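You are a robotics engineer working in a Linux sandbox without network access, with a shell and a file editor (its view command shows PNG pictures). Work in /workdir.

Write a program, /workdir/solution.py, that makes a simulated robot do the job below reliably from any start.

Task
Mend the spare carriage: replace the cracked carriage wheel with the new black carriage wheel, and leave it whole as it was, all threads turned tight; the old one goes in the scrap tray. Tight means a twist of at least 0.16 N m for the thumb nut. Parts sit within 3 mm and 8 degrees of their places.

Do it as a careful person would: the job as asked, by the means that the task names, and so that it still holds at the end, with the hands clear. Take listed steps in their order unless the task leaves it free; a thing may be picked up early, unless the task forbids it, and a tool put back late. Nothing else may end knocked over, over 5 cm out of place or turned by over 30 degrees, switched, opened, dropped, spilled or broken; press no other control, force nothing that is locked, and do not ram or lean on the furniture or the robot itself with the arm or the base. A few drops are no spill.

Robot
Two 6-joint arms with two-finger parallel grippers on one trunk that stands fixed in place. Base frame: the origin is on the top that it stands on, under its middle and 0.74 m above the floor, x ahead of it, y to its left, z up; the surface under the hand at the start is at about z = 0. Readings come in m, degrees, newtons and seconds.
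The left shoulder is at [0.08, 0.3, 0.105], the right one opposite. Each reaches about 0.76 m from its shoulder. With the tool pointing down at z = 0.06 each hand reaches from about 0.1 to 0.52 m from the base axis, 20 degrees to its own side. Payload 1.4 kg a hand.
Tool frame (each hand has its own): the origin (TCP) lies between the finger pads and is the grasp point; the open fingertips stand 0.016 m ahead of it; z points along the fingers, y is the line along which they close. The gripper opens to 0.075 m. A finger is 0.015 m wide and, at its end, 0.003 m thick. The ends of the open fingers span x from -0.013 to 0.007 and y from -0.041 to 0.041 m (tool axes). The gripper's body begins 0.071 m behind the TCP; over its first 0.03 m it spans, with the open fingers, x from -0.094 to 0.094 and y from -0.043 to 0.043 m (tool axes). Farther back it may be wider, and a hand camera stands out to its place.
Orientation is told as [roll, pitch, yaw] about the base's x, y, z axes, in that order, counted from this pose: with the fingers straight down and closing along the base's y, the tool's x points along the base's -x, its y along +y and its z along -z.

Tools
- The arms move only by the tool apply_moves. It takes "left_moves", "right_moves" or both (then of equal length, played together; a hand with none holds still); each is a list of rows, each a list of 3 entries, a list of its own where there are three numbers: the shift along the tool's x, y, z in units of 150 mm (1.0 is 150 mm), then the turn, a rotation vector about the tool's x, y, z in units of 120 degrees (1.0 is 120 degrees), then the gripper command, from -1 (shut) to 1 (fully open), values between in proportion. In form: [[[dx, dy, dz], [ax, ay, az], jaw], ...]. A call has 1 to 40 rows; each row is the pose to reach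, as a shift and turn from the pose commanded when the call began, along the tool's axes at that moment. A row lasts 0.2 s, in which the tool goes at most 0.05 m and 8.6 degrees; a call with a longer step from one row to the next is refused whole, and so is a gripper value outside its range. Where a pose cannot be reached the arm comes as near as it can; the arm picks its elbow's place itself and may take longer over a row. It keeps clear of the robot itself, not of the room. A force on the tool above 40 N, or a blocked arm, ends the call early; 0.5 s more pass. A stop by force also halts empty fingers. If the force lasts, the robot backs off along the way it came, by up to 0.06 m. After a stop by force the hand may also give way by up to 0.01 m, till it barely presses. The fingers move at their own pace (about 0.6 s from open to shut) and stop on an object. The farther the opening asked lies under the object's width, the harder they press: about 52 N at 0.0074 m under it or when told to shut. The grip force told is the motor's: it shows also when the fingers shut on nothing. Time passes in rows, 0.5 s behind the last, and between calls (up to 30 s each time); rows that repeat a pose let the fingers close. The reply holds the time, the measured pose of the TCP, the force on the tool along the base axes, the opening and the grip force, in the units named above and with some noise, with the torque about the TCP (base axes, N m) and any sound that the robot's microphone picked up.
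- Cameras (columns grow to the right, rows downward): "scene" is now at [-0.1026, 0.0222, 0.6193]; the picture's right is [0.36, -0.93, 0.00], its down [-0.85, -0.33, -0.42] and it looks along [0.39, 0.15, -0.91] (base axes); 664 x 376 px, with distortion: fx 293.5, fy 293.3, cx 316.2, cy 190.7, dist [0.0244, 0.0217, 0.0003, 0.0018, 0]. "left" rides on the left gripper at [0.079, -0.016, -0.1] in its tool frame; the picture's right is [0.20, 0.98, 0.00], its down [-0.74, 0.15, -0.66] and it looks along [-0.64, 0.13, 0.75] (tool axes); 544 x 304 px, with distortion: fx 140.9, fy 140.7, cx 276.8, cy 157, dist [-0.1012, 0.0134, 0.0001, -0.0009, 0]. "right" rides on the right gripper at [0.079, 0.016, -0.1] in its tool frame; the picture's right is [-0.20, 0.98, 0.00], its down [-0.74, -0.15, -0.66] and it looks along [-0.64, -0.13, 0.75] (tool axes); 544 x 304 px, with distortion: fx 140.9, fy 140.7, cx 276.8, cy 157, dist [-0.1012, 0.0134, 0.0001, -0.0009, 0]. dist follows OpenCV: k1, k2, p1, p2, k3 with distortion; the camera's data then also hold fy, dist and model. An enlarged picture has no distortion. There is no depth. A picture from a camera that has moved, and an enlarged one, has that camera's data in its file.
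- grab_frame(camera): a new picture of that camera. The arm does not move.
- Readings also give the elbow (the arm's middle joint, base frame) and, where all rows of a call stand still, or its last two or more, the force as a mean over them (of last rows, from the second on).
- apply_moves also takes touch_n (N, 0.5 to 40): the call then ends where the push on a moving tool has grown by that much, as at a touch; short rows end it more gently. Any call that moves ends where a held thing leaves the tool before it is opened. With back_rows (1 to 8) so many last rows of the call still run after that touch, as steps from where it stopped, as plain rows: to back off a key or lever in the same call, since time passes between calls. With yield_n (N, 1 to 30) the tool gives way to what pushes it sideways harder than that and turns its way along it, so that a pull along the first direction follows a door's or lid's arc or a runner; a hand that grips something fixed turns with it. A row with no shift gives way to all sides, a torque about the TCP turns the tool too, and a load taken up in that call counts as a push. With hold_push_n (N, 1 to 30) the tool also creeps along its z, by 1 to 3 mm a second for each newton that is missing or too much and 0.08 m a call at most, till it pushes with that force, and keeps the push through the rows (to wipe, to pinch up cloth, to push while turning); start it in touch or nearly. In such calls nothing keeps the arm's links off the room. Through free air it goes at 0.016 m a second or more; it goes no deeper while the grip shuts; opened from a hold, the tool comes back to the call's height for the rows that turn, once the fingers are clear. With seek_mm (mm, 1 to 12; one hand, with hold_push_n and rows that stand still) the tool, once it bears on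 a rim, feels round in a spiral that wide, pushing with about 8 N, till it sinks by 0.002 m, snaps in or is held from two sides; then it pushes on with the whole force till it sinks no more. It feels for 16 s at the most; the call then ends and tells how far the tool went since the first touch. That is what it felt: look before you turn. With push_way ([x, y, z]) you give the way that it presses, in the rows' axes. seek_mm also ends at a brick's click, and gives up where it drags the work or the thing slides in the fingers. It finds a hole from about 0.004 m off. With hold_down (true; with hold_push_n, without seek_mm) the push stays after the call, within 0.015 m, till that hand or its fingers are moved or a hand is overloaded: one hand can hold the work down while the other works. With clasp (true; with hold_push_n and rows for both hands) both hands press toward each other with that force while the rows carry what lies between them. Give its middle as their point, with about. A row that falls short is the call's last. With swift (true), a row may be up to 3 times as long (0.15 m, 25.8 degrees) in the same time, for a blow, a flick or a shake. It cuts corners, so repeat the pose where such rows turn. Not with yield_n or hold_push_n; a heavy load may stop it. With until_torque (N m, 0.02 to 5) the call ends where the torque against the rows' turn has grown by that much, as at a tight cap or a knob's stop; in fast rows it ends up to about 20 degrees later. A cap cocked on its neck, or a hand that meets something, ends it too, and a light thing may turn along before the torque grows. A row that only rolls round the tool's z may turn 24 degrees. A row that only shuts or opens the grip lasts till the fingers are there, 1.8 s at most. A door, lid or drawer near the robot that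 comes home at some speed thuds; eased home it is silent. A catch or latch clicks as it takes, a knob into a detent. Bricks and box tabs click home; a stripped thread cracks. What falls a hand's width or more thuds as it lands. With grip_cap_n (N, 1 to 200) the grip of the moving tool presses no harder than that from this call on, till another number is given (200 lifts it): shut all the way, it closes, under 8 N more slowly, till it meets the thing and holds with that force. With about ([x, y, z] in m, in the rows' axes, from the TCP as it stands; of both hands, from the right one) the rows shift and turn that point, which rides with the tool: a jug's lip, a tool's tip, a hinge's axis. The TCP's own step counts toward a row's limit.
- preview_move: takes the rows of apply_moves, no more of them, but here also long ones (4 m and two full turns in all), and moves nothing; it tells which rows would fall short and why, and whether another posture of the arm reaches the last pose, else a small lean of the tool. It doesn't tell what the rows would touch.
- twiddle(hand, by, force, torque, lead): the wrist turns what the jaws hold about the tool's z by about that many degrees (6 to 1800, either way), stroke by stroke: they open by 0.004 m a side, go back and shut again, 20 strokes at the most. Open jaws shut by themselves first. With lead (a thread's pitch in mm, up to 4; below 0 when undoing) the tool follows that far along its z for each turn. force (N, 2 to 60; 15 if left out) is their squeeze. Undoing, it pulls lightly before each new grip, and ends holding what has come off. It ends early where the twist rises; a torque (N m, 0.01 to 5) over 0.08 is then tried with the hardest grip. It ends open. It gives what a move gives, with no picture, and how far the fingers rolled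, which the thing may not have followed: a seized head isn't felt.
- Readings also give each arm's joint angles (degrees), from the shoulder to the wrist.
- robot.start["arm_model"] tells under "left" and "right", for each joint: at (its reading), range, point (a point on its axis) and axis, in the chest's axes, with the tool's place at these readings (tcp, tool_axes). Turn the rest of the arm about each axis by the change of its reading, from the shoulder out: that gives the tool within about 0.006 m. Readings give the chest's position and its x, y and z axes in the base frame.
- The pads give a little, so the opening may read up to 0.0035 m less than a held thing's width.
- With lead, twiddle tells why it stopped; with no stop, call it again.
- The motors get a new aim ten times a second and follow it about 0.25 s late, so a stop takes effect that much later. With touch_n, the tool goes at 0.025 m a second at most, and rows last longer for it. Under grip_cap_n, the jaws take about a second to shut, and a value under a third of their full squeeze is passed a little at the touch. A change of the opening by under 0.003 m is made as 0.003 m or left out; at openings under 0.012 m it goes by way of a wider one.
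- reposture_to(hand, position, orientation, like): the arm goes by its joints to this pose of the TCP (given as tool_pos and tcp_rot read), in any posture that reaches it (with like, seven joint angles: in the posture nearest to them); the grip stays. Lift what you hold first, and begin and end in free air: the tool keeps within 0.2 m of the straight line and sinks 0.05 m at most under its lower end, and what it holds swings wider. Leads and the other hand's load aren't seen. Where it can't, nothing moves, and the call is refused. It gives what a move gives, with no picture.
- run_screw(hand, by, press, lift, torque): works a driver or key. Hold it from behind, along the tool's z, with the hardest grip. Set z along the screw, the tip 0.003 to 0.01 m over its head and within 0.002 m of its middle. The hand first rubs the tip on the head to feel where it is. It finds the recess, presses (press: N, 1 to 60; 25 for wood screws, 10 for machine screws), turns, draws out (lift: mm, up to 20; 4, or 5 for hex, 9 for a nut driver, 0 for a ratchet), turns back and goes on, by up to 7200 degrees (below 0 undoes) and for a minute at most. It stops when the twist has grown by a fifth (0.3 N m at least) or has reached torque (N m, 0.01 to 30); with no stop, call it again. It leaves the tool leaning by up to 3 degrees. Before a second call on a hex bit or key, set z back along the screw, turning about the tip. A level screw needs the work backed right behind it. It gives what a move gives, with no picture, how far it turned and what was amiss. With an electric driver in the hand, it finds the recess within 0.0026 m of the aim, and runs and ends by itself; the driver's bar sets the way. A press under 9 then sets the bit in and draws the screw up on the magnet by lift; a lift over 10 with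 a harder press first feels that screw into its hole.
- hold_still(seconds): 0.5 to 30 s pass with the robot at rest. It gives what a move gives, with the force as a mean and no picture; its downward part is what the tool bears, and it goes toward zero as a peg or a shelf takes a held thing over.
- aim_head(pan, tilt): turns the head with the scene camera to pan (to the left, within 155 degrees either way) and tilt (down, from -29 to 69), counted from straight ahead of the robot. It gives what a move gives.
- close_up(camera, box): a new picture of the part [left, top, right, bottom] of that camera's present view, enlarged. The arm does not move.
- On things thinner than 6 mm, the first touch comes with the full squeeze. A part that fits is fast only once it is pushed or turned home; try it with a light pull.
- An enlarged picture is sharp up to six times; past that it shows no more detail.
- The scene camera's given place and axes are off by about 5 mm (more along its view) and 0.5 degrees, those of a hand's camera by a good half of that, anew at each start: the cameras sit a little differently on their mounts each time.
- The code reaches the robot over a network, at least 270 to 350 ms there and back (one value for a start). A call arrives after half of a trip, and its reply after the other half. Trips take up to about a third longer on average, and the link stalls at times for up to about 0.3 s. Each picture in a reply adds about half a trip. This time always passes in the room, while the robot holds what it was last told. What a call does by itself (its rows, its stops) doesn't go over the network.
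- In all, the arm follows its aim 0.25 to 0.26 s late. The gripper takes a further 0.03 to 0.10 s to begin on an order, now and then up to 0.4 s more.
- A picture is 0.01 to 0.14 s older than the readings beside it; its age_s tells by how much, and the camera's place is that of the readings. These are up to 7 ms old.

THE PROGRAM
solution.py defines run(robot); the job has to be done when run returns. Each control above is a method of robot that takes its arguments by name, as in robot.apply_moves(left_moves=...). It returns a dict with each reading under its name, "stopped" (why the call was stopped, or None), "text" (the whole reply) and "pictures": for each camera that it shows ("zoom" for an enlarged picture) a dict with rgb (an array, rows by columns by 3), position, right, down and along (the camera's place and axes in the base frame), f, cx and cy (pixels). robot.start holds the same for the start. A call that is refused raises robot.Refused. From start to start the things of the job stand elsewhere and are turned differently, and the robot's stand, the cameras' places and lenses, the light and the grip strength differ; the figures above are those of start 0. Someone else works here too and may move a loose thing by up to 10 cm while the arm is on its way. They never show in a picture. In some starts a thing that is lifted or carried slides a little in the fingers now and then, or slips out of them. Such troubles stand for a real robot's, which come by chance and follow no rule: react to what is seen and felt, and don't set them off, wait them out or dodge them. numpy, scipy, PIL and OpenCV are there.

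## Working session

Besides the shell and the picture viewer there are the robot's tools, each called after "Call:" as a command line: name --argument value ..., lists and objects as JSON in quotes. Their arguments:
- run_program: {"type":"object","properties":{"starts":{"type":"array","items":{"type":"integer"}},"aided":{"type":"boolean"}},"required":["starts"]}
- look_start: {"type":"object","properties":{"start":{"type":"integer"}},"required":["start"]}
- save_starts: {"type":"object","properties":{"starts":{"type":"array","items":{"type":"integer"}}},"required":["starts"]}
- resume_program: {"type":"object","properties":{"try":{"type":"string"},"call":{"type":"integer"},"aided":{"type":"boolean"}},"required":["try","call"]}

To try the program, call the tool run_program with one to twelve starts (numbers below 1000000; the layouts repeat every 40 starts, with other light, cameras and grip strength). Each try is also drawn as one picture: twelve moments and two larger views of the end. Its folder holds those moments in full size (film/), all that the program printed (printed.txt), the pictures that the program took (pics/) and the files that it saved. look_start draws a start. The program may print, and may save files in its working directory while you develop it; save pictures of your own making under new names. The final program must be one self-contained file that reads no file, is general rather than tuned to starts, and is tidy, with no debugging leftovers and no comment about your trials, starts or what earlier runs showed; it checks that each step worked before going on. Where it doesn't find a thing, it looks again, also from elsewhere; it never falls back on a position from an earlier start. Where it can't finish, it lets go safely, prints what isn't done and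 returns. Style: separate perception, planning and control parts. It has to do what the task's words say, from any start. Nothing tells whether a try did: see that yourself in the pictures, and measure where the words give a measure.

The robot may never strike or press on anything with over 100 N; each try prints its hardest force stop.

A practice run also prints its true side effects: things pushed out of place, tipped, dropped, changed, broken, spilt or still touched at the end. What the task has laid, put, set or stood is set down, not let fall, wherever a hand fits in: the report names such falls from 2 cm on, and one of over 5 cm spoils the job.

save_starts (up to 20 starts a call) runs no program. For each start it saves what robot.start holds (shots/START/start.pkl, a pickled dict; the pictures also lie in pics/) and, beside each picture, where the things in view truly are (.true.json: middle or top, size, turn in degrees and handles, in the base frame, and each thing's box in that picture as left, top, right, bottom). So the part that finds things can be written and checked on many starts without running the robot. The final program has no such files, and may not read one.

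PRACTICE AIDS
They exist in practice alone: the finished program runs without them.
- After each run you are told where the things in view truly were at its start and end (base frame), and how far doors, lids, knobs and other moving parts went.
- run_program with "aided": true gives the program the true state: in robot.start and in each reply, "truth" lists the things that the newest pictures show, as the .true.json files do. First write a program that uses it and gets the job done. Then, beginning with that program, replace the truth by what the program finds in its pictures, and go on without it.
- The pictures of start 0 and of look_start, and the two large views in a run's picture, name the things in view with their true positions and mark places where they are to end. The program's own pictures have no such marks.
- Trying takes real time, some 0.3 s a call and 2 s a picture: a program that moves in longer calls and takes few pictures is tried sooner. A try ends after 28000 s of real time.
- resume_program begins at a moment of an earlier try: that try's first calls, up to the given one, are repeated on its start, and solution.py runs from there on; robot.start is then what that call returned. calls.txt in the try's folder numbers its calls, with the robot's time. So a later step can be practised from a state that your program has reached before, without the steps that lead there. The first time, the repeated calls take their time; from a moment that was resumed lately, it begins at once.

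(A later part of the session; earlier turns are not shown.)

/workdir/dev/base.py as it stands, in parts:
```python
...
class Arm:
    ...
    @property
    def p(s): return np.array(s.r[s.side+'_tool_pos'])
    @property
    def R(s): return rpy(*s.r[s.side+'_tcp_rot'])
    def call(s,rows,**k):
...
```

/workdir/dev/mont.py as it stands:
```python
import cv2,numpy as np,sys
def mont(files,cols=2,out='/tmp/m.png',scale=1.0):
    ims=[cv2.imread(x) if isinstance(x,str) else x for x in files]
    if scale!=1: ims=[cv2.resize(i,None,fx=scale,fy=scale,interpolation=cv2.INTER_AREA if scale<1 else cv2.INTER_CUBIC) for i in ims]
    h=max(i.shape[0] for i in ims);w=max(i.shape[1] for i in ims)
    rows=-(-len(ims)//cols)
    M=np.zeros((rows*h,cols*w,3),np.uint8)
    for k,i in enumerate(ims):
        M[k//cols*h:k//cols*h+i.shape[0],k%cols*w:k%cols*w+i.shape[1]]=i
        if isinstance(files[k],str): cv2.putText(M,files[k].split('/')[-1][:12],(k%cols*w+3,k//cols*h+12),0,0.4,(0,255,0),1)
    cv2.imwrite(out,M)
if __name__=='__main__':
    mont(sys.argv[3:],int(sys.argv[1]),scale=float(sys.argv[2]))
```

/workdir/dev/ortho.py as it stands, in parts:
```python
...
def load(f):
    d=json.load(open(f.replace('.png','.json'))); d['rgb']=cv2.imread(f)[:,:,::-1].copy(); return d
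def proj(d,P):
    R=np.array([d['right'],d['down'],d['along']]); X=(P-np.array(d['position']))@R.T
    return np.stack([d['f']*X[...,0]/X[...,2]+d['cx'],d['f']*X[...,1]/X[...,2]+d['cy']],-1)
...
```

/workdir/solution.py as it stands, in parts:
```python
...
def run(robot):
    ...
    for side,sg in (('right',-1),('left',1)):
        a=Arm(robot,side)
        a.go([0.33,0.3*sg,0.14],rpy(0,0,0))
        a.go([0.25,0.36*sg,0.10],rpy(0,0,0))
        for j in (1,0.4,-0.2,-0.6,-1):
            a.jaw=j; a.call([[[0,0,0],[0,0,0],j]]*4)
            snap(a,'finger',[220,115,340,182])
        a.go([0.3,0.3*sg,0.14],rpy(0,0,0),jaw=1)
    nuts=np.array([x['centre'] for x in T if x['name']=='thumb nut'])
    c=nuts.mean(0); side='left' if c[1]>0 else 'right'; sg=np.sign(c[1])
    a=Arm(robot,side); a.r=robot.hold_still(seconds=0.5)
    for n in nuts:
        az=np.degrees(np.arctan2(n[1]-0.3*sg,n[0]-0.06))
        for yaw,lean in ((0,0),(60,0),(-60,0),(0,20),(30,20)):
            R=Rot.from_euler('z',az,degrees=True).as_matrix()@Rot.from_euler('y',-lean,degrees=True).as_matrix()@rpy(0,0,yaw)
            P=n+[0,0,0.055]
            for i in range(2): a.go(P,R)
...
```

```bash
cd /workdir; mkdir -p src; cat > src/a_geometry.py <<'EOF'
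"""Mend the spare carriage: swap its cracked wheel for the new one.

The arms are soft and their readings are millimetres and degrees off, so every
approach is measured with the hand camera against a model of the parts.

Sections: geometry, models of the things, perception, planning, control, the job.
Lengths are in metres, angles in degrees, poses are 4 x 4 matrices.
"""
import itertools

import cv2
import numpy as np
from scipy.spatial.transform import Rotation


# ======================================================================
# Geometry
# ======================================================================

MM = 0.001
UP = np.array([0.0, 0.0, 1.0])
FINGERS_DOWN = np.diag([-1.0, 1.0, -1.0])


def frame(rot=None, pos=None):
    out = np.eye(4)
    if rot is not None:
        out[:3, :3] = rot
    if pos is not None:
        out[:3, 3] = pos
    return out


def shift(x=0.0, y=0.0, z=0.0):
    return frame(pos=(x, y, z))


def spin(axis, degrees):
    """Pure rotation about the axis 'x', 'y' or 'z'."""
    c, s = np.cos(np.radians(degrees)), np.sin(np.radians(degrees))
    i, j = {"x": (1, 2), "y": (2, 0), "z": (0, 1)}[axis]
    out = np.eye(4)
    out[i, i], out[i, j], out[j, i], out[j, j] = c, -s, s, c
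    return out


def inverse(pose):
    return frame(pose[:3, :3].T, -pose[:3, :3].T @ pose[:3, 3])


def moved(pose, points):
    return np.asarray(points) @ pose[:3, :3].T + pose[:3, 3]


def from_twist(twist):
    """Pose from a shift and a rotation vector (radians)."""
    return frame(cv2.Rodrigues(np.asarray(twist[3:], float))[0], twist[:3])


def to_twist(pose):
    return np.r_[pose[:3, 3], Rotation.from_matrix(pose[:3, :3]).as_rotvec()]


def between(a, b, share):
    """The pose that share of the way from a to b."""
    return a @ from_twist(to_twist(inverse(a) @ b) * share)


def gap(a, b):
    """Distance and angle between two poses."""
    twist = to_twist(inverse(a) @ b)
    return np.linalg.norm(twist[:3]), np.degrees(np.linalg.norm(twist[3:]))


def wrapped(degrees, period=360.0):
    return (degrees + period / 2) % period - period / 2


def bearing(vector):
    return np.degrees(np.arctan2(vector[1], vector[0]))


def heading(pose):
    return bearing(pose[:3, 0])


def tilt(pose):
    return np.degrees(np.arccos(np.clip(pose[2, 2], -1.0, 1.0)))


def upright(pos, yaw=0.0):
    return frame(pos=pos) @ spin("z", yaw)


def unit(vectors):
    vectors = np.asarray(vectors, float)
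    return vectors / np.maximum(np.linalg.norm(vectors, axis=-1, keepdims=True), 1e-12)

EOF
cat > src/b_models.py <<'EOF'

# ======================================================================
# Models of the things
# ======================================================================
# A model is a list of pieces, from the lowest up. A piece hides what lies
# under it and shows edges. Each edge says how its inside differs from its
# outside: weights on log red, green and blue, and the step that counts fully.

CONTRASTS = {
    "steel": ((0.0, 0.0, 1.0), 0.45),
    "dark": ((-0.3, -0.4, -0.3), 0.45),
    "light": ((0.3, 0.4, 0.3), 0.35),
    "brass": ((0.6, 0.4, -1.0), 0.5),
    "blue": ((-1.0, 0.0, 1.0), 0.5),
    "red": ((1.0, -1.0, 0.0), 0.4),
    "not red": ((-1.0, 1.0, 0.0), 0.4),
    "grey": ((-1.0, 0.0, 1.0), 0.25),
    "any": ((0.0, 0.0, 0.0), 0.3),
}
CONTRAST_NAMES = list(CONTRASTS)
CONTRAST_WEIGHTS = np.array([np.array(w) / step for w, step in CONTRASTS.values()], np.float32)
ANY = CONTRAST_NAMES.index("any")

# The carriage's frame: x runs from the single post to the pair, z = 0 is the table.
POSTS = np.array([[-40.0, 0.0], [36.0, 52.0], [36.0, -52.0]]) * MM
POST_TOP = 65 * MM
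NEST_HALF = np.array([81.0, 94.0]) * MM
WHEEL_SEAT, SPACER_SEAT, TOP_PLATE_SEAT, NUT_SEAT = 20 * MM, 32 * MM, 44 * MM, 53 * MM
NUT_HEIGHT, WHEEL_HEIGHT, SPACER_HEIGHT = 14 * MM, 12 * MM, 12 * MM
TOP_PLATE_THICKNESS, BLOCK_TOP, BLOCK_MIDDLE = 8 * MM, 28 * MM, 33 * MM
TRAY_HALF, TRAY_RIM, TRAY_FLOOR = np.array([65.0, 55.0]) * MM, 30 * MM, 4 * MM
FINGERTIP = 16 * MM


def edge_rows(points, tangents, contrast):
    """Edge samples as rows: point, tangent (inside on its left), contrast."""
    return np.c_[points, unit(tangents), np.full(len(points), CONTRAST_NAMES.index(contrast))]


def circle_points(radius, z, angles, centre=(0.0, 0.0)):
    return np.c_[centre[0] + radius * np.cos(angles), centre[1] + radius * np.sin(angles),
                 np.full(len(angles), z)]


def circle(radius, z, contrast, centre=(0.0, 0.0), count=24, start=0.0, sweep=2 * np.pi):
    angles = start + (np.arange(count) + 0.5) / count * sweep
    tangents = np.c_[-np.sin(angles), np.cos(angles), np.zeros(count)]
    return edge_rows(circle_points(radius, z, angles, centre), tangents, contrast)


def line(a, b, contrast, spacing=4 * MM):
    a, b = np.array(a, float), np.array(b, float)
    count = max(1, int(round(np.linalg.norm(b - a) / spacing)))
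    shares = (np.arange(count)[:, None] + 0.5) / count
    return edge_rows(a + shares * (b - a), np.tile(b - a, (count, 1)), contrast)


def rectangle(x0, x1, y0, y1):
    return np.array([[x0, y0], [x1, y0], [x1, y1], [x0, y1]])


class Piece:
    """A convex piece with edges that look the same from everywhere."""

    def __init__(self, hull=(), edges=()):
        self.hull = np.array(hull, float).reshape(-1, 3)
        self.fixed = np.vstack([np.zeros((0, 7)), *edges])

    def edges(self, eye):
        return self.fixed


class Drum(Piece):
    """An upright cylinder; its outline depends on where it is seen from."""

    def __init__(self, radius, z0, z1, contrast=None, edges=(), count=40):
        angles = np.linspace(0, 2 * np.pi, 20, endpoint=False)
        super().__init__(np.vstack([circle_points(radius, z, angles) for z in (z0, z1)]), edges)
        self.radius, self.z0, self.z1, self.contrast, self.count = radius, z0, z1, contrast, count

    def edges(self, eye):
        if self.contrast is None:
            return self.fixed
        toward = np.arctan2(eye[1], eye[0])
        half = np.arccos(min(1.0, self.radius / max(np.hypot(eye[0], eye[1]), 1e-9)))
        near = int(self.count * half / np.pi)
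        rows = [self.fixed, circle(self.radius, self.z1, self.contrast, count=self.count - near,
                                   start=toward + half, sweep=2 * (np.pi - half))]
        if near:
            rows.append(circle(self.radius, self.z0, self.contrast, count=near,
                               start=toward - half, sweep=2 * half))
            low, high = (circle_points(self.radius, z, np.array([toward - half, toward + half]))
                         for z in (self.z0, self.z1))
            rows += [line(high[0], low[0], self.contrast, 3 * MM), line(low[1], high[1], self.contrast, 3 * MM)]
        return np.vstack(rows)


class Slab(Piece):
    """An upright prism; shows the top edge of a side that faces away, else the bottom edge."""

    def __init__(self, corners, z0, z1, contrast=None, sides=None, edges=(), spacing=4 * MM):
        super().__init__([[*c, z] for c in corners for z in (z0, z1)], edges)
        if sides is None:
            sides = [(a + (b - a) * 0.06, b - (b - a) * 0.06) for a, b in zip(corners, np.roll(corners, -1, 0))]
        self.sides = [(np.array(a), np.array(b), *(line([*a, z], [*b, z], contrast, spacing) for z in (z0, z1)))
                      for a, b in (sides if contrast else [])]

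    def edges(self, eye):
        rows = [self.fixed]
        for a, b, bottom, top in self.sides:
            faces_eye = (b - a)[1] * (eye[0] - a[0]) - (b - a)[0] * (eye[1] - a[1]) > 0
            rows.append(bottom if faces_eye else top)
        return np.vstack(rows)


def placed(model, pose):
    """A model is a list of (piece, pose); this gives it at another pose."""
    return [(piece, pose @ at) for piece, at in model]


def model_of(*pieces):
    return [(piece, np.eye(4)) for piece in pieces]


def masked(model):
    """The same shape, only to hide things."""
    return [(Piece(piece.hull), at) for piece, at in model]


def make_base():
    holes = [circle(2.4 * MM, 8 * MM, "dark", (x * MM, y * MM), 10) for x in (-6, -26, -46) for y in (-50, 50)]
    return model_of(Slab(rectangle(-62 * MM, 62 * MM, -75 * MM, 75 * MM), 8 * MM, 8 * MM, "steel", edges=holes))


def make_wheel(tyre):
    rings = [circle(9.4 * MM, WHEEL_HEIGHT, "red", count=28), circle(6.2 * MM, WHEEL_HEIGHT, "not red", count=20)]
    return model_of(Drum(18.5 * MM, 3 * MM, 9 * MM, tyre), Drum(13 * MM, 11 * MM, WHEEL_HEIGHT, edges=rings))


def make_top_plate():
    def sides(*rows):
        return [(np.array(row[:2]) * MM, np.array(row[2:]) * MM) for row in rows]

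    def holes(posts):
        return [circle(4.6 * MM, TOP_PLATE_THICKNESS, "any", post, 12) for post in posts]

    stem = Slab(rectangle(-55, 21, -15, 15) * MM, 0.0, TOP_PLATE_THICKNESS, "blue", edges=holes(POSTS[:1]),
                sides=sides((-51, -15, 17, -15), (17, 15, -51, 15), (-55, 11, -55, -11)), spacing=3 * MM)
    bar = Slab(rectangle(21, 51, -67, 67) * MM, 0.0, TOP_PLATE_THICKNESS, "blue", edges=holes(POSTS[1:]),
               sides=sides((21, -21, 21, -63), (25, -67, 47, -67), (51, -63, 51, 63), (47, 67, 25, 67),
                           (21, 63, 21, 21)), spacing=3 * MM)
    block = Slab(rectangle(20, 46, -10, 10) * MM, TOP_PLATE_THICKNESS, BLOCK_TOP)
    return model_of(stem, bar, block)


def make_post(z0):
    return model_of(Drum(4 * MM, z0, POST_TOP))


def make_hand(opening):
    """The hand as its camera sees it, in the tool's frame."""
    tip = [(6.5, 0, 16), (-6, 0, 16), (6.5, 3, 16), (-6, 3, 16), (9, 0, -11), (-27, 0, -11), (6, 8.5, -11), (-27, 8.5, -11)]
    root = [(9, 0, -11), (-27, 0, -11), (6, 8.5, -11), (-27, 8.5, -11),
            (12, 0, -60), (-70, 0, -60), (8, 33, -60), (-70, 33, -60)]
    pieces = [Piece((np.array(points) * MM + (0, opening / 2, 0)) * (1, side, 1))
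              for side in (1, -1) for points in (tip, root)]
    body = Piece([(x, y, z) for x in (-0.095, 0.012) for y in (-0.05, 0.05) for z in (-0.062, -0.12)])
    return model_of(*pieces, body)


def make_fingertips(opening):
    """The outlines of the two fingertips, in the tool's frame."""
    def tip(side):
        def at(x, y, z):
            return x * MM, side * (opening / 2 + y * MM), z * MM
        runs = [(at(4.4, 7.6, -8), at(5.8, 2.9, 13)), (at(5.5, 2.2, 15.6), at(5.5, 0.2, 15.6)),
                (at(3.5, 0, 15.6), at(-4.5, 0, 15.6)), (at(-7, 0, 13.6), at(-15, 0, 6))]
        return Piece(edges=[line(*(run if side < 0 else run[::-1]), "any", 1 * MM) for run in runs])
    return model_of(tip(1), tip(-1))


BASE = make_base()
NEW_WHEEL = make_wheel("dark")
CRACKED_WHEEL = make_wheel("any")
TOP_PLATE = make_top_plate()
NUT = model_of(Drum(14.8 * MM, 0.0, NUT_HEIGHT, "brass", [circle(4.3 * MM, NUT_HEIGHT, "any", count=16)]))
SPACER = model_of(Drum(8 * MM, 0.0, SPACER_HEIGHT, "any", [circle(4.5 * MM, SPACER_HEIGHT, "any", count=20)]))

EOF
cat > src/c_fit.py <<'EOF'

# ======================================================================
# Perception: fitting models to pictures
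# ======================================================================

class Picture:
    """A picture with its camera. 'pose' is the camera's place as the robot reads it."""

    def __init__(self, shot):
        self.rgb = cv2.GaussianBlur(np.asarray(shot["rgb"], np.float32), (0, 0), 0.7)
        self.height, self.width = self.rgb.shape[:2]
        self.focal, self.centre = float(shot["f"]), np.array([shot["cx"], shot["cy"]], float)
        axes = np.array([shot["right"], shot["down"], shot["along"]], float).T
        self.pose = frame(Rotation.from_matrix(axes).as_matrix(), shot["position"])
        self.distortion = np.array(shot.get("dist", np.zeros(5)), float)
        self.floor = 0.06 * float(np.percentile(self.rgb, 80)) + 2.0

    def logs(self, rgb):
        return np.log(rgb + self.floor)

    def project(self, points):
        """Pixels of points given in the camera's frame."""
        flat = points[..., :2] / np.maximum(points[..., 2:], 0.01)
        if self.distortion.any():
            squared = np.minimum((flat ** 2).sum(-1, keepdims=True), 6.0)
            flat = flat * (1 + self.distortion[0] * squared + self.distortion[1] * squared ** 2)
        return flat * self.focal + self.centre

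    def rays(self, pixels):
        """Directions of pixels in the camera's frame."""
        matrix = np.array([[self.focal, 0, self.centre[0]], [0, self.focal, self.centre[1]], [0, 0, 1]])
        flat = cv2.undistortPoints(np.array(pixels, float).reshape(-1, 1, 2), matrix, self.distortion)[:, 0]
        return np.c_[flat, np.ones(len(flat))]

    def inside(self, pixels, margin=0):
        return ((pixels >= margin) & (pixels <= (self.width - 1 - margin, self.height - 1 - margin))).all(-1)

    def colours(self, pixels):
        pixels = np.asarray(pixels, np.float32)
        return cv2.remap(self.rgb, pixels[..., 0], pixels[..., 1], cv2.INTER_LINEAR, borderMode=cv2.BORDER_REPLICATE)

    def paint(self, canvas, model, values):
        """Fill the outlines of a model that is given in the camera's frame."""
        for (piece, at), value in zip(model, values):
            if len(piece.hull):
                points = moved(at, piece.hull)
                if points[:, 2].max() > 0.02:
                    pixels = np.clip(self.project(points), -8000, 8000).round().astype(np.int32)
                    cv2.fillConvexPoly(canvas, cv2.convexHull(pixels), value)
        return canvas

    def outline(self, model):
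        return self.paint(np.zeros((self.height, self.width), np.uint8), model, itertools.repeat(1))


def spread(metres, degrees):
    """How far off a guessed pose may be, along and about its own three axes."""
    return np.r_[np.broadcast_to(metres, 3), np.radians(np.broadcast_to(degrees, 3))]


class Fit:
    """Fits a model's edges to a picture. Poses lead from the model to the camera.

    'cover' is a model, in the camera's frame, of what stands in front.
    """

    def __init__(self, picture, model, guess, doubt, cover=()):
        self.picture, self.model, self.guess, self.doubt = picture, model, guess, doubt
        self.covered = picture.outline(cover)
        self.pose, self.share, self.count, self.error = guess, 0.0, 0, doubt

    def samples(self, pose, with_hidden=False):
        """The model's edge samples that show at this pose."""
        eye = inverse(pose)[:3, 3]
        rows, layers = [], []
        for layer, (piece, at) in enumerate(self.model, 1):
            edges = piece.edges(moved(inverse(at), eye))
            rows.append(np.c_[moved(at, edges[:, :3]), edges[:, 3:6] @ at[:3, :3].T, edges[:, 6]])
            layers.append(np.full(len(edges), layer))
        rows, layers = np.vstack(rows), np.concatenate(layers)
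        picture = self.picture
        canvas = picture.paint(np.zeros_like(self.covered), placed(self.model, pose), itertools.count(1))
        if not with_hidden:
            canvas[self.covered > 0] = 255
        canvas = cv2.dilate(canvas, np.ones((7, 7), np.uint8))
        points = moved(pose, rows[:, :3])
        pixels = picture.project(points)
        within = picture.inside(pixels, 3)
        u, v = np.clip(pixels, 0, (picture.width - 1, picture.height - 1)).astype(int).T
        return rows[(points[:, 2] > 0.03) & np.where(within, canvas[v, u] <= layers, with_hidden)]

    def in_picture(self, rows, pose):
        """Pixels and outward normals of edge samples."""
        pixels = self.picture.project(moved(pose, rows[:, :3]))
        along = unit(self.picture.project(moved(pose, rows[:, :3] + 1e-4 * rows[:, 3:6])) - pixels)
        return pixels, np.c_[-along[:, 1], along[:, 0]]

    @staticmethod
    def agreement(kinds, step):
        """How well a step in log colour suits each kind of edge (1: fully)."""
        signed = np.einsum("n...c,nc->n...", step, CONTRAST_WEIGHTS[kinds])
        unsigned = np.abs(step).max(-1) / CONTRASTS["any"][1]
        return np.where((kinds == ANY).reshape((-1,) + (1,) * (signed.ndim - 1)), unsigned, signed)

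    def search(self, reach, turns=(0.0,), scales=(1.0,), keep=3):
        """The best poses among those that show the model up to 'reach' pixels elsewhere."""
        picture = self.picture
        logs = cv2.GaussianBlur(picture.logs(picture.rgb), (0, 0), 1.6)
        steps = np.arange(-reach, reach + 1, 2 if reach < 50 else 3).astype(int)
        shifts = np.stack(np.meshgrid(steps, steps), -1).reshape(-1, 2)
        found = []
        for turn, scale in itertools.product(turns, scales):
            pose = frame(self.guess[:3, :3], self.guess[:3, 3] * scale) @ spin("z", turn)
            rows = self.samples(pose, with_hidden=True)
            rows = rows[::max(1, len(rows) // 130)]
            if len(rows) < 8:
                continue
            pixels, normals = self.in_picture(rows, pose)
            sides, shown = [], True
            for offset in (-3.0 * normals, 3.0 * normals):
                spots = (pixels + offset).round().astype(int)[:, None] + shifts
                u, v = np.clip(spots[..., 0], 0, picture.width - 1), np.clip(spots[..., 1], 0, picture.height - 1)
                shown = shown & (u == spots[..., 0]) & (v == spots[..., 1]) & (self.covered[v, u] == 0)
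                sides.append(logs[v, u])
            merit = np.clip(self.agreement(rows[:, 6].astype(int), sides[0] - sides[1]), -0.5, 1.0)
            score = np.where(shown, merit, 0.15).mean(0)
            for _ in range(keep):
                best = int(np.argmax(score))
                middle = pixels.mean(0)
                before, after = unit(picture.rays([middle, middle + shifts[best]]))
                found.append((score[best], from_twist(np.r_[0, 0, 0, np.cross(before, after)]) @ pose))
                score[np.abs(shifts - shifts[best]).max(1) < 9] = -9.0
        return [pose for _, pose in sorted(found, key=lambda item: -item[0])[:keep]]

    def nearest_edges(self, rows, pixels, normals, reach):
        """For each sample, how far along its normal the most likely edge lies, and its merit."""
        offsets = np.arange(-reach - 3.0, reach + 3.01, 0.5)
        profile = self.picture.colours(pixels[:, None] + offsets[None, :, None] * normals[:, None])
        logs = self.picture.logs(profile)
        slope = np.linalg.norm(profile[:, 2:] - profile[:, :-2], axis=-1)[:, 3:-3]
        merit = self.agreement(rows[:, 6].astype(int), logs[:, :-8] - logs[:, 8:])[:, 1:-1]
        before, here, after = slope[:, :-2], slope[:, 1:-1], slope[:, 2:]
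        offsets = offsets[5:-5]
        merit = np.where((here >= before) & (here > after), np.clip(merit, 0, 1.5), 0.0)
        best = np.argmax(merit * np.exp(-0.5 * (offsets / reach) ** 2), 1)
        pick = np.arange(len(rows)), best
        bend = np.minimum(before[pick] - 2 * here[pick] + after[pick], -1e-6)
        fine = np.clip(0.25 * (before[pick] - after[pick]) / bend, -0.25, 0.25)
        return offsets[best] + fine, np.minimum(merit[pick], 1.0)

    def refine(self, pose, reaches=(9, 6, 4, 3, 2)):
        """Draw the model onto the picture's edges; gives (share of edges met, their number, pose, error)."""
        prior = np.diag(self.doubt ** -2.0)
        for reach in reaches:
            rows = self.samples(pose)
            if len(rows) < 10:
                return 0.0, 0, pose, self.doubt
            pixels, normals = self.in_picture(rows, pose)
            offsets, merit = self.nearest_edges(rows, pixels, normals, reach)
            targets = pixels + offsets[:, None] * normals
            for _ in range(4):
                points = moved(pose, rows[:, :3])
                miss = ((targets - self.picture.project(points)) * normals).sum(1)
                across = -(normals * points[:, :2]).sum(1) / points[:, 2]
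                pull = (np.c_[normals, across] * (self.picture.focal / points[:, 2:])) @ pose[:3, :3]
                slopes = np.c_[pull, np.cross(rows[:, :3], pull)]
                weights = np.where(merit > 0.25, merit, 0.0) / (1 + (miss / (0.35 * reach)) ** 2) ** 2 / 1.5
                normal_matrix = slopes.T @ (weights[:, None] * slopes) + prior
                off_guess = to_twist(inverse(self.guess) @ pose)
                pose = pose @ from_twist(np.linalg.solve(normal_matrix, slopes.T @ (weights * miss) - prior @ off_guess))
        met = (merit > 0.3) & (np.abs(miss) < 1.3)
        return float(met.mean()), int(met.sum()), pose, np.sqrt(np.diag(np.linalg.inv(normal_matrix)))

    def solve(self, reach=0, turns=(0.0,), scales=(1.0,)):
        starts = [self.guess] + (self.search(reach, turns, scales) if reach else [])
        self.share, self.count, self.pose, self.error = max(
            (self.refine(start) for start in starts), key=lambda result: result[0] * result[1])
        return self

EOF
cat > dev/lib.py <<'EOF'
import glob,pickle,json,sys,time
_src=''.join(open(f).read() for f in sorted(glob.glob('/workdir/src/*.py')))
exec(compile(_src,'all','exec'))
from mont import mont
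np.set_printoptions(precision=2,suppress=True,linewidth=200)
def read_pose(r,side):
    return frame(Rotation.from_euler('xyz',r[side+'_tcp_rot'],degrees=True).as_matrix()@FINGERS_DOWN,r[side+'_tool_pos'])
def true_carriage(T):
    nuts=np.array([x['centre'] for x in T if x['name']=='thumb nut']); yaw=[x['yaw'] for x in T if x['name']=='top plate'][0]+90
    c=nuts.mean(0)[:2]-spin('z',yaw)[:2,:2]@POSTS.mean(0)
    return upright([*c,0],yaw)
def draw(fit,pose=None,scale=1,gain=1):
    pose=fit.pose if pose is None else pose
    im=np.clip(fit.picture.rgb[:,:,::-1]*gain,0,255).astype(np.uint8).copy()
    im=cv2.resize(im,None,fx=scale,fy=scale,interpolation=cv2.INTER_CUBIC)
    cs,_=cv2.findContours(cv2.resize(fit.covered,None,fx=scale,fy=scale),cv2.RETR_LIST,cv2.CHAIN_APPROX_SIMPLE); cv2.drawContours(im,cs,-1,(255,0,255),1)
    rows=fit.samples(pose)
    if len(rows):
        px,n=fit.in_picture(rows,pose); off,m=fit.nearest_edges(rows,px,n,2)
        for p,o,k in zip(px,off,m):
            q=((p+0.5)*scale-0.5)*16
            cv2.circle(im,(int(q[0]),int(q[1])),16,(0,255,0) if k>.3 and abs(o)<1.3 else (0,0,255),-1,cv2.LINE_AA,4)
    cv2.putText(im,f'{fit.share:.2f} {fit.count}',(3,im.shape[0]-5),0,0.45,(0,255,255),1)
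    return im
EOF
cat > dev/t1.py <<'EOF'
from lib import *
def full():
    m=list(BASE)
    for i,p in enumerate(POSTS):
        m+=placed(masked(SPACER),shift(*p,0.008))+placed(masked(CRACKED_WHEEL) if i==0 else NEW_WHEEL,shift(*p,WHEEL_SEAT))+placed(masked(SPACER),shift(*p,SPACER_SEAT))
    m+=placed(TOP_PLATE,shift(z=TOP_PLATE_SEAT))
    for p in POSTS: m+=placed(NUT,shift(*p,NUT_SEAT))
    return m
if __name__=='__main__':
    M=full(); ims=[]; res=[]
    for s in (0,9,18,27):
        T,out=pickle.load(open(f'/workdir/runs/005_start{s}/data.pkl','rb'))
        C=true_carriage(T)
        for tag,side,r,c in out:
            if tag!='carr': continue
            pic=Picture(c); tool=read_pose(r,side); t0=time.time()
            cover=placed(make_hand(r[side+'_opening']),inverse(pic.pose)@tool)
            f=Fit(pic,M,inverse(pic.pose)@C,spread(0.02,8),cover).solve(60,(-4,0,4))
            cam=C@inverse(f.pose); true=cam@inverse(pic.pose)@tool
            e=np.r_[(true[:3,3]-tool[:3,3])*1000,np.degrees(Rotation.from_matrix(true[:3,:3]@tool[:3,:3].T).as_rotvec())]
            if s in (0,9): print(s,round(f.share,2),f.count,e,round(time.time()-t0,2))
            ims.append(draw(f)); res.append((s,side,r,c,f.pose,C))
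    pickle.dump(res,open('/tmp/res.pkl','wb'))
    mont([ims[i] for i in (0,8,16,24,33,41,47,58)],2)
EOF
cd dev; python3 t1.py
```

```text
0 0.91 354 [-1.93 -7.75  2.53 -2.12  0.67 -5.87] 0.25
0 0.9 309 [ -0.48 -12.94   1.58  -2.64   0.28  -6.08] 0.2
0 0.91 385 [-0.69 -3.6   0.62 -2.09  1.17 -5.55] 0.22
0 0.9 386 [ -3.83 -10.13  -1.7   -0.93   2.26  -5.93] 0.23
0 0.88 374 [ -3.16 -12.3   -2.11  -0.92   2.23  -5.81] 0.22
0 0.92 337 [-3.15 -6.84  1.16 -1.95  1.19 -5.54] 0.2
0 0.8 272 [ -1.11 -10.71   1.37  -2.32   1.29  -5.98] 0.22
0 0.86 307 [-3.63 -7.53  1.28 -2.1   0.84 -5.61] 0.19
0 0.42 95 [ 3.75 -4.44 -6.77 -1.61  7.38 -2.65] 0.21
0 0.83 181 [ -2.94 -11.23  -2.66  -1.33   2.37  -5.9 ] 0.22
0 0.88 379 [-2.83 -3.66  2.94 -2.26  0.8  -5.59] 0.22
0 0.88 259 [ -2.61 -11.63   2.33  -2.34   0.64  -6.08] 0.22
0 0.78 200 [-0.91 -1.83  0.91 -1.39  1.45 -5.45] 0.23
0 0.86 288 [-4.21 -7.22 -1.88 -0.4   2.38 -5.85] 0.22
0 0.81 263 [-4.41 -9.21 -2.32 -0.33  2.19 -5.89] 0.21
9 0.89 392 [ 0.63  0.59  5.86 -0.58 -0.67  1.15] 0.25
9 0.85 296 [-0.82 -0.61  6.21 -0.7  -0.3   0.69] 0.21
9 0.89 348 [ 0.25 -0.63  5.48 -0.81 -0.35  1.15] 0.22
9 0.86 367 [-2.61 -1.03  6.67 -0.7  -0.38  0.4 ] 0.22
9 0.85 347 [-2.5   0.15  6.81 -0.54 -0.36  0.47] 0.24
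9 0.88 259 [-0.36  2.06  5.15 -0.82 -0.62  1.08] 0.22
9 0.84 225 [-0.55 -0.4   4.75 -0.39 -0.1   0.88] 0.22
9 0.82 215 [-0.01  1.71  5.23 -0.36 -0.07  1.24] 0.22
9 0.84 135 [-1.69  2.15  5.57 -0.83 -0.21  0.86] 0.2
9 0.85 175 [-1.45  0.09  5.58 -0.31  0.16  0.8 ] 0.2
9 0.84 327 [ 0.83  0.03  4.39 -1.02 -0.54  1.17] 0.22
9 0.85 305 [-1.79 -1.02  5.83 -0.88 -0.26  0.69] 0.21
9 0.83 247 [ 0.45 -1.41  2.88 -0.7  -0.23  1.08] 0.21
9 0.82 296 [-2.48 -1.18  5.62 -0.88 -0.23  0.33] 0.22
9 0.8 264 [-2.36  0.    5.48 -0.61 -0.28  0.48] 0.21
```

View /tmp/m.png

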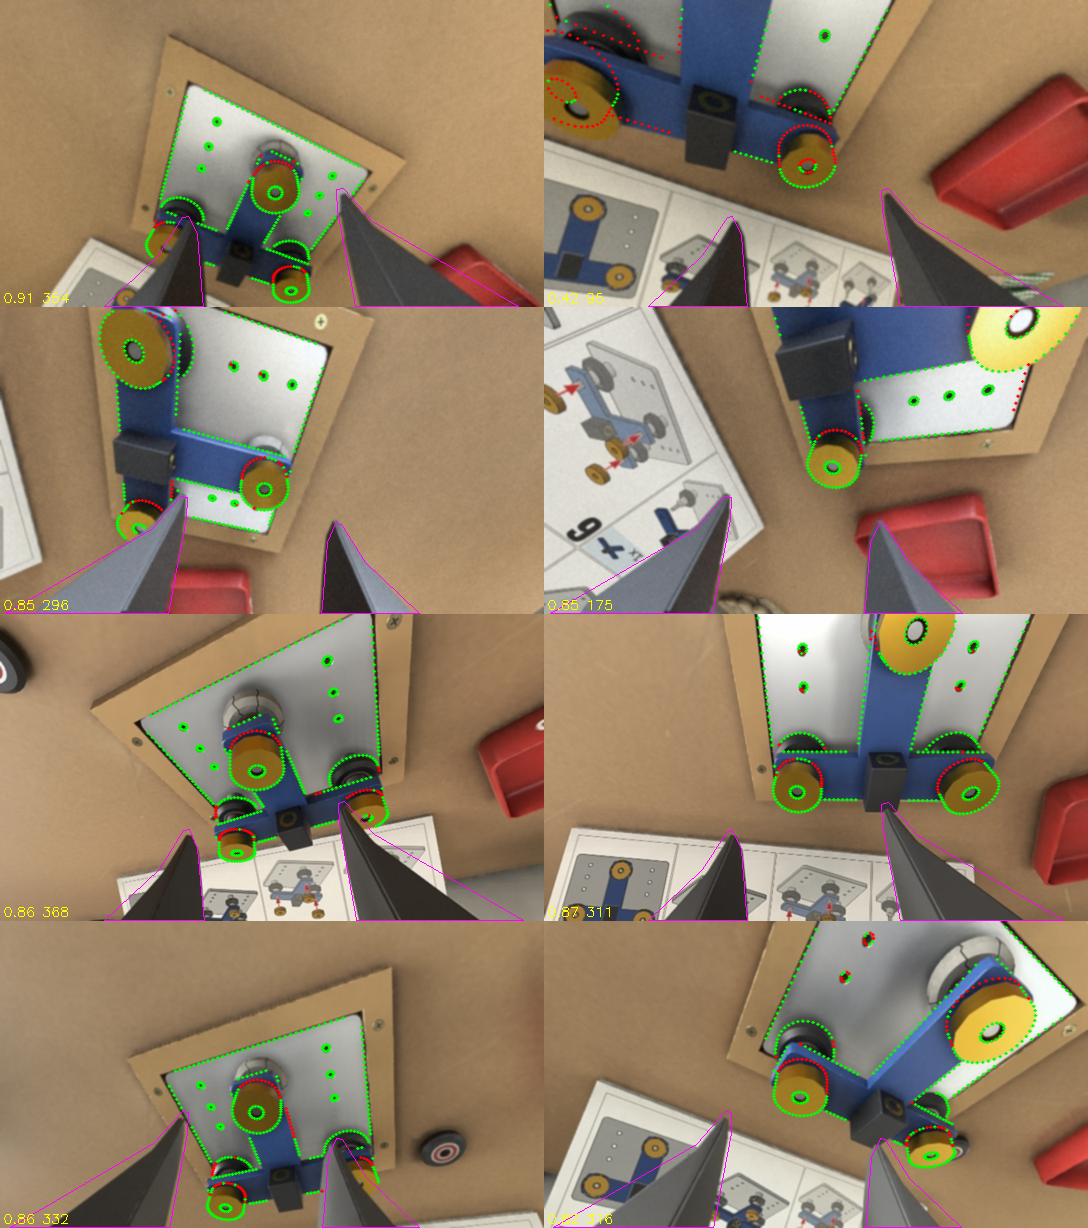

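```bash
cd /workdir/dev; cat > calib.py <<'EOF'
from lib import *
def allrows(model,eye):
    out=[]
    for piece,at in model:
        e=piece.edges(moved(inverse(at),eye)); out.append(np.c_[moved(at,e[:,:3]),e[:,3:6]@at[:3,:3].T,e[:,6]])
    return np.vstack(out)
def bundle(build,theta,views,iters=5,fixed=(),doubt=spread(0.02,8),sig=2.0):
    """views: list of [picture,pose,cover]"""
    names=[k for k in theta if k not in fixed]; theta=dict(theta); th0=dict(theta)
    for it in range(iters):
        M=build(theta); Ms=[build({**theta,k:theta[k]+0.01}) for k in names]
        H=np.eye(len(names))/sig**2; g=np.array([(th0[k]-theta[k])/sig**2 for k in names]); sh=[]
        for v in views:
            pic,pose,cover=v
            f=Fit(pic,M,pose,doubt,cover); f.share,f.count,f.pose,_=f.refine(pose,(4,3,2)); v[1]=pose=f.pose; sh.append(f.share)
            eye=inverse(pose)[:3,3]; A=allrows(M,eye); rows=f.samples(pose)
            if len(rows)<10: continue
            idx=[int(np.argmin(np.abs(A-r).sum(1))) for r in rows]
            px,n=f.in_picture(rows,pose); reach=8 if it<2 else 3
            off,m=f.nearest_edges(rows,px,n,reach)
            w=np.where(m>.25,m,0)/(1+(off/(0.5*reach))**2)**2
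            J=np.zeros((len(rows),len(names)))
            for j,Mj in enumerate(Ms):
                B=allrows(Mj,eye)
                if len(B)==len(A): J[:,j]=((pic.project(moved(pose,B[idx,:3]))-px)*n).sum(1)/0.01
            J[np.abs(J)>30]=0
            P=np.stack([((pic.project(moved(pose@from_twist(np.eye(6)[k]*1e-5),rows[:,:3]))-px)*n).sum(1)/1e-5 for k in range(6)],1)
            Hp=np.linalg.inv(P.T@(w[:,None]*P)+np.diag(doubt**-2.)); X=J.T@(w[:,None]*P)
            H+=J.T@(w[:,None]*J)-X@Hp@X.T; g+=J.T@(w*off)-X@Hp@(P.T@(w*off))
        d=np.linalg.solve(H,g)
        for k,x in zip(names,d): theta[k]+=x
        print(it,np.mean(sh).round(3))
    sd=np.sqrt(np.diag(np.linalg.inv(H)))
    print(', '.join(f'{k}={theta[k]:.2f}({s:.2f})' for k,s in zip(names,sd)))
    return theta
if __name__=='__main__':
    def build(t):
        t={k:v*MM for k,v in t.items()}
        holes=[circle(t['hr'],t['pz'],'dark',(t['hx']-i*t['hd'],y*t['hy']),10) for i in range(3) for y in (-1,1)]
        m=model_of(Slab(rectangle(t['px0'],t['px1'],-t['py'],t['py']),t['pz'],t['pz'],'steel',edges=holes,spacing=4.13*MM))
        W=model_of(Drum(t['wr'],t['wz0'],t['wz1'],'dark'))
        for i,p in enumerate(POSTS):
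            m+=placed(masked(W) if i==0 else W,shift(*p,0))+placed(masked(SPACER),shift(*p,SPACER_SEAT))
        S=lambda *rows:[(np.array(r[:2]),np.array(r[2:])) for r in rows]
        sy,x0,x1,x2,by=t['sy'],t['sx'],t['bx0'],t['bx1'],t['by']
        m+=model_of(Slab(rectangle(x0,x1,-sy,sy),t['tz0'],t['tz1'],'blue',sides=S((-.051,-sy,.017,-sy),(.017,sy,-.051,sy),(x0,.011,x0,-.011)),spacing=.003),
          Slab(rectangle(x1,x2,-by,by),t['tz0'],t['tz1'],'blue',sides=S((x1,-.021,x1,-.063),(.025,-by,.047,-by),(x2,-.063,x2,.063),(.047,by,.025,by),(x1,.063,x1,.021)),spacing=.003),
          Slab(rectangle(t['kx0'],t['kx1'],-t['ky'],t['ky']),t['tz1'],t['kz'],'any',spacing=.0031))
        for p in POSTS: m+=placed(model_of(Drum(t['nr'],t['nz0'],t['nz1'],'brass',[circle(t['nh'],t['nz1'],'dark',count=16)])),shift(*p,0))
        return m
    th=dict(hr=2.4,pz=8,hx=-6,hd=20,hy=50,px0=-62,px1=62,py=75,wr=18.5,wz0=23,wz1=29,sy=15,sx=-55,bx0=21,bx1=51,by=67,tz0=44,tz1=52,kx0=20,kx1=46,ky=10,kz=72,nr=14.8,nz0=55,nz1=67,nh=4.3)
    views=[]
    for s,side,r,c,pose,C in pickle.load(open('/tmp/res.pkl','rb')):
        pic=Picture(c); views.append([pic,pose,placed(make_hand(r[side+'_opening']),inverse(pic.pose)@read_pose(r,side))])
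    del views[8]
    th=bundle(build,th,views,6,fixed=('pz',))
    ims=[]
    for i in (0,40,45,57):
        f=Fit(views[i][0],build(th),views[i][1],spread(.02,8),views[i][2]).solve(); ims.append(draw(f,scale=1.5))
    mont(ims,2)
EOF
time python3 calib.py
```

```text
0 0.843
1 0.92
2 0.921
3 0.928
4 0.929
5 0.93
hr=2.44(0.01), hx=-5.13(0.05), hd=19.98(0.03), hy=50.01(0.03), px0=-61.71(0.04), px1=61.53(0.12), py=74.69(0.03), wr=18.20(0.03), wz0=22.35(0.10), wz1=28.53(0.33), sy=14.84(0.02), sx=-54.86(0.06), bx0=21.11(0.04), bx1=50.69(0.05), by=66.99(0.05), tz0=43.63(0.08), tz1=51.43(0.08), kx0=17.46(0.05), kx1=46.71(0.07), ky=9.77(0.03), kz=71.13(0.11), nr=14.63(0.01), nz0=56.21(0.07), nz1=66.47(0.07), nh=4.18(0.02)
real	0m25.008s
user	0m24.610s
sys	0m0.203s
```

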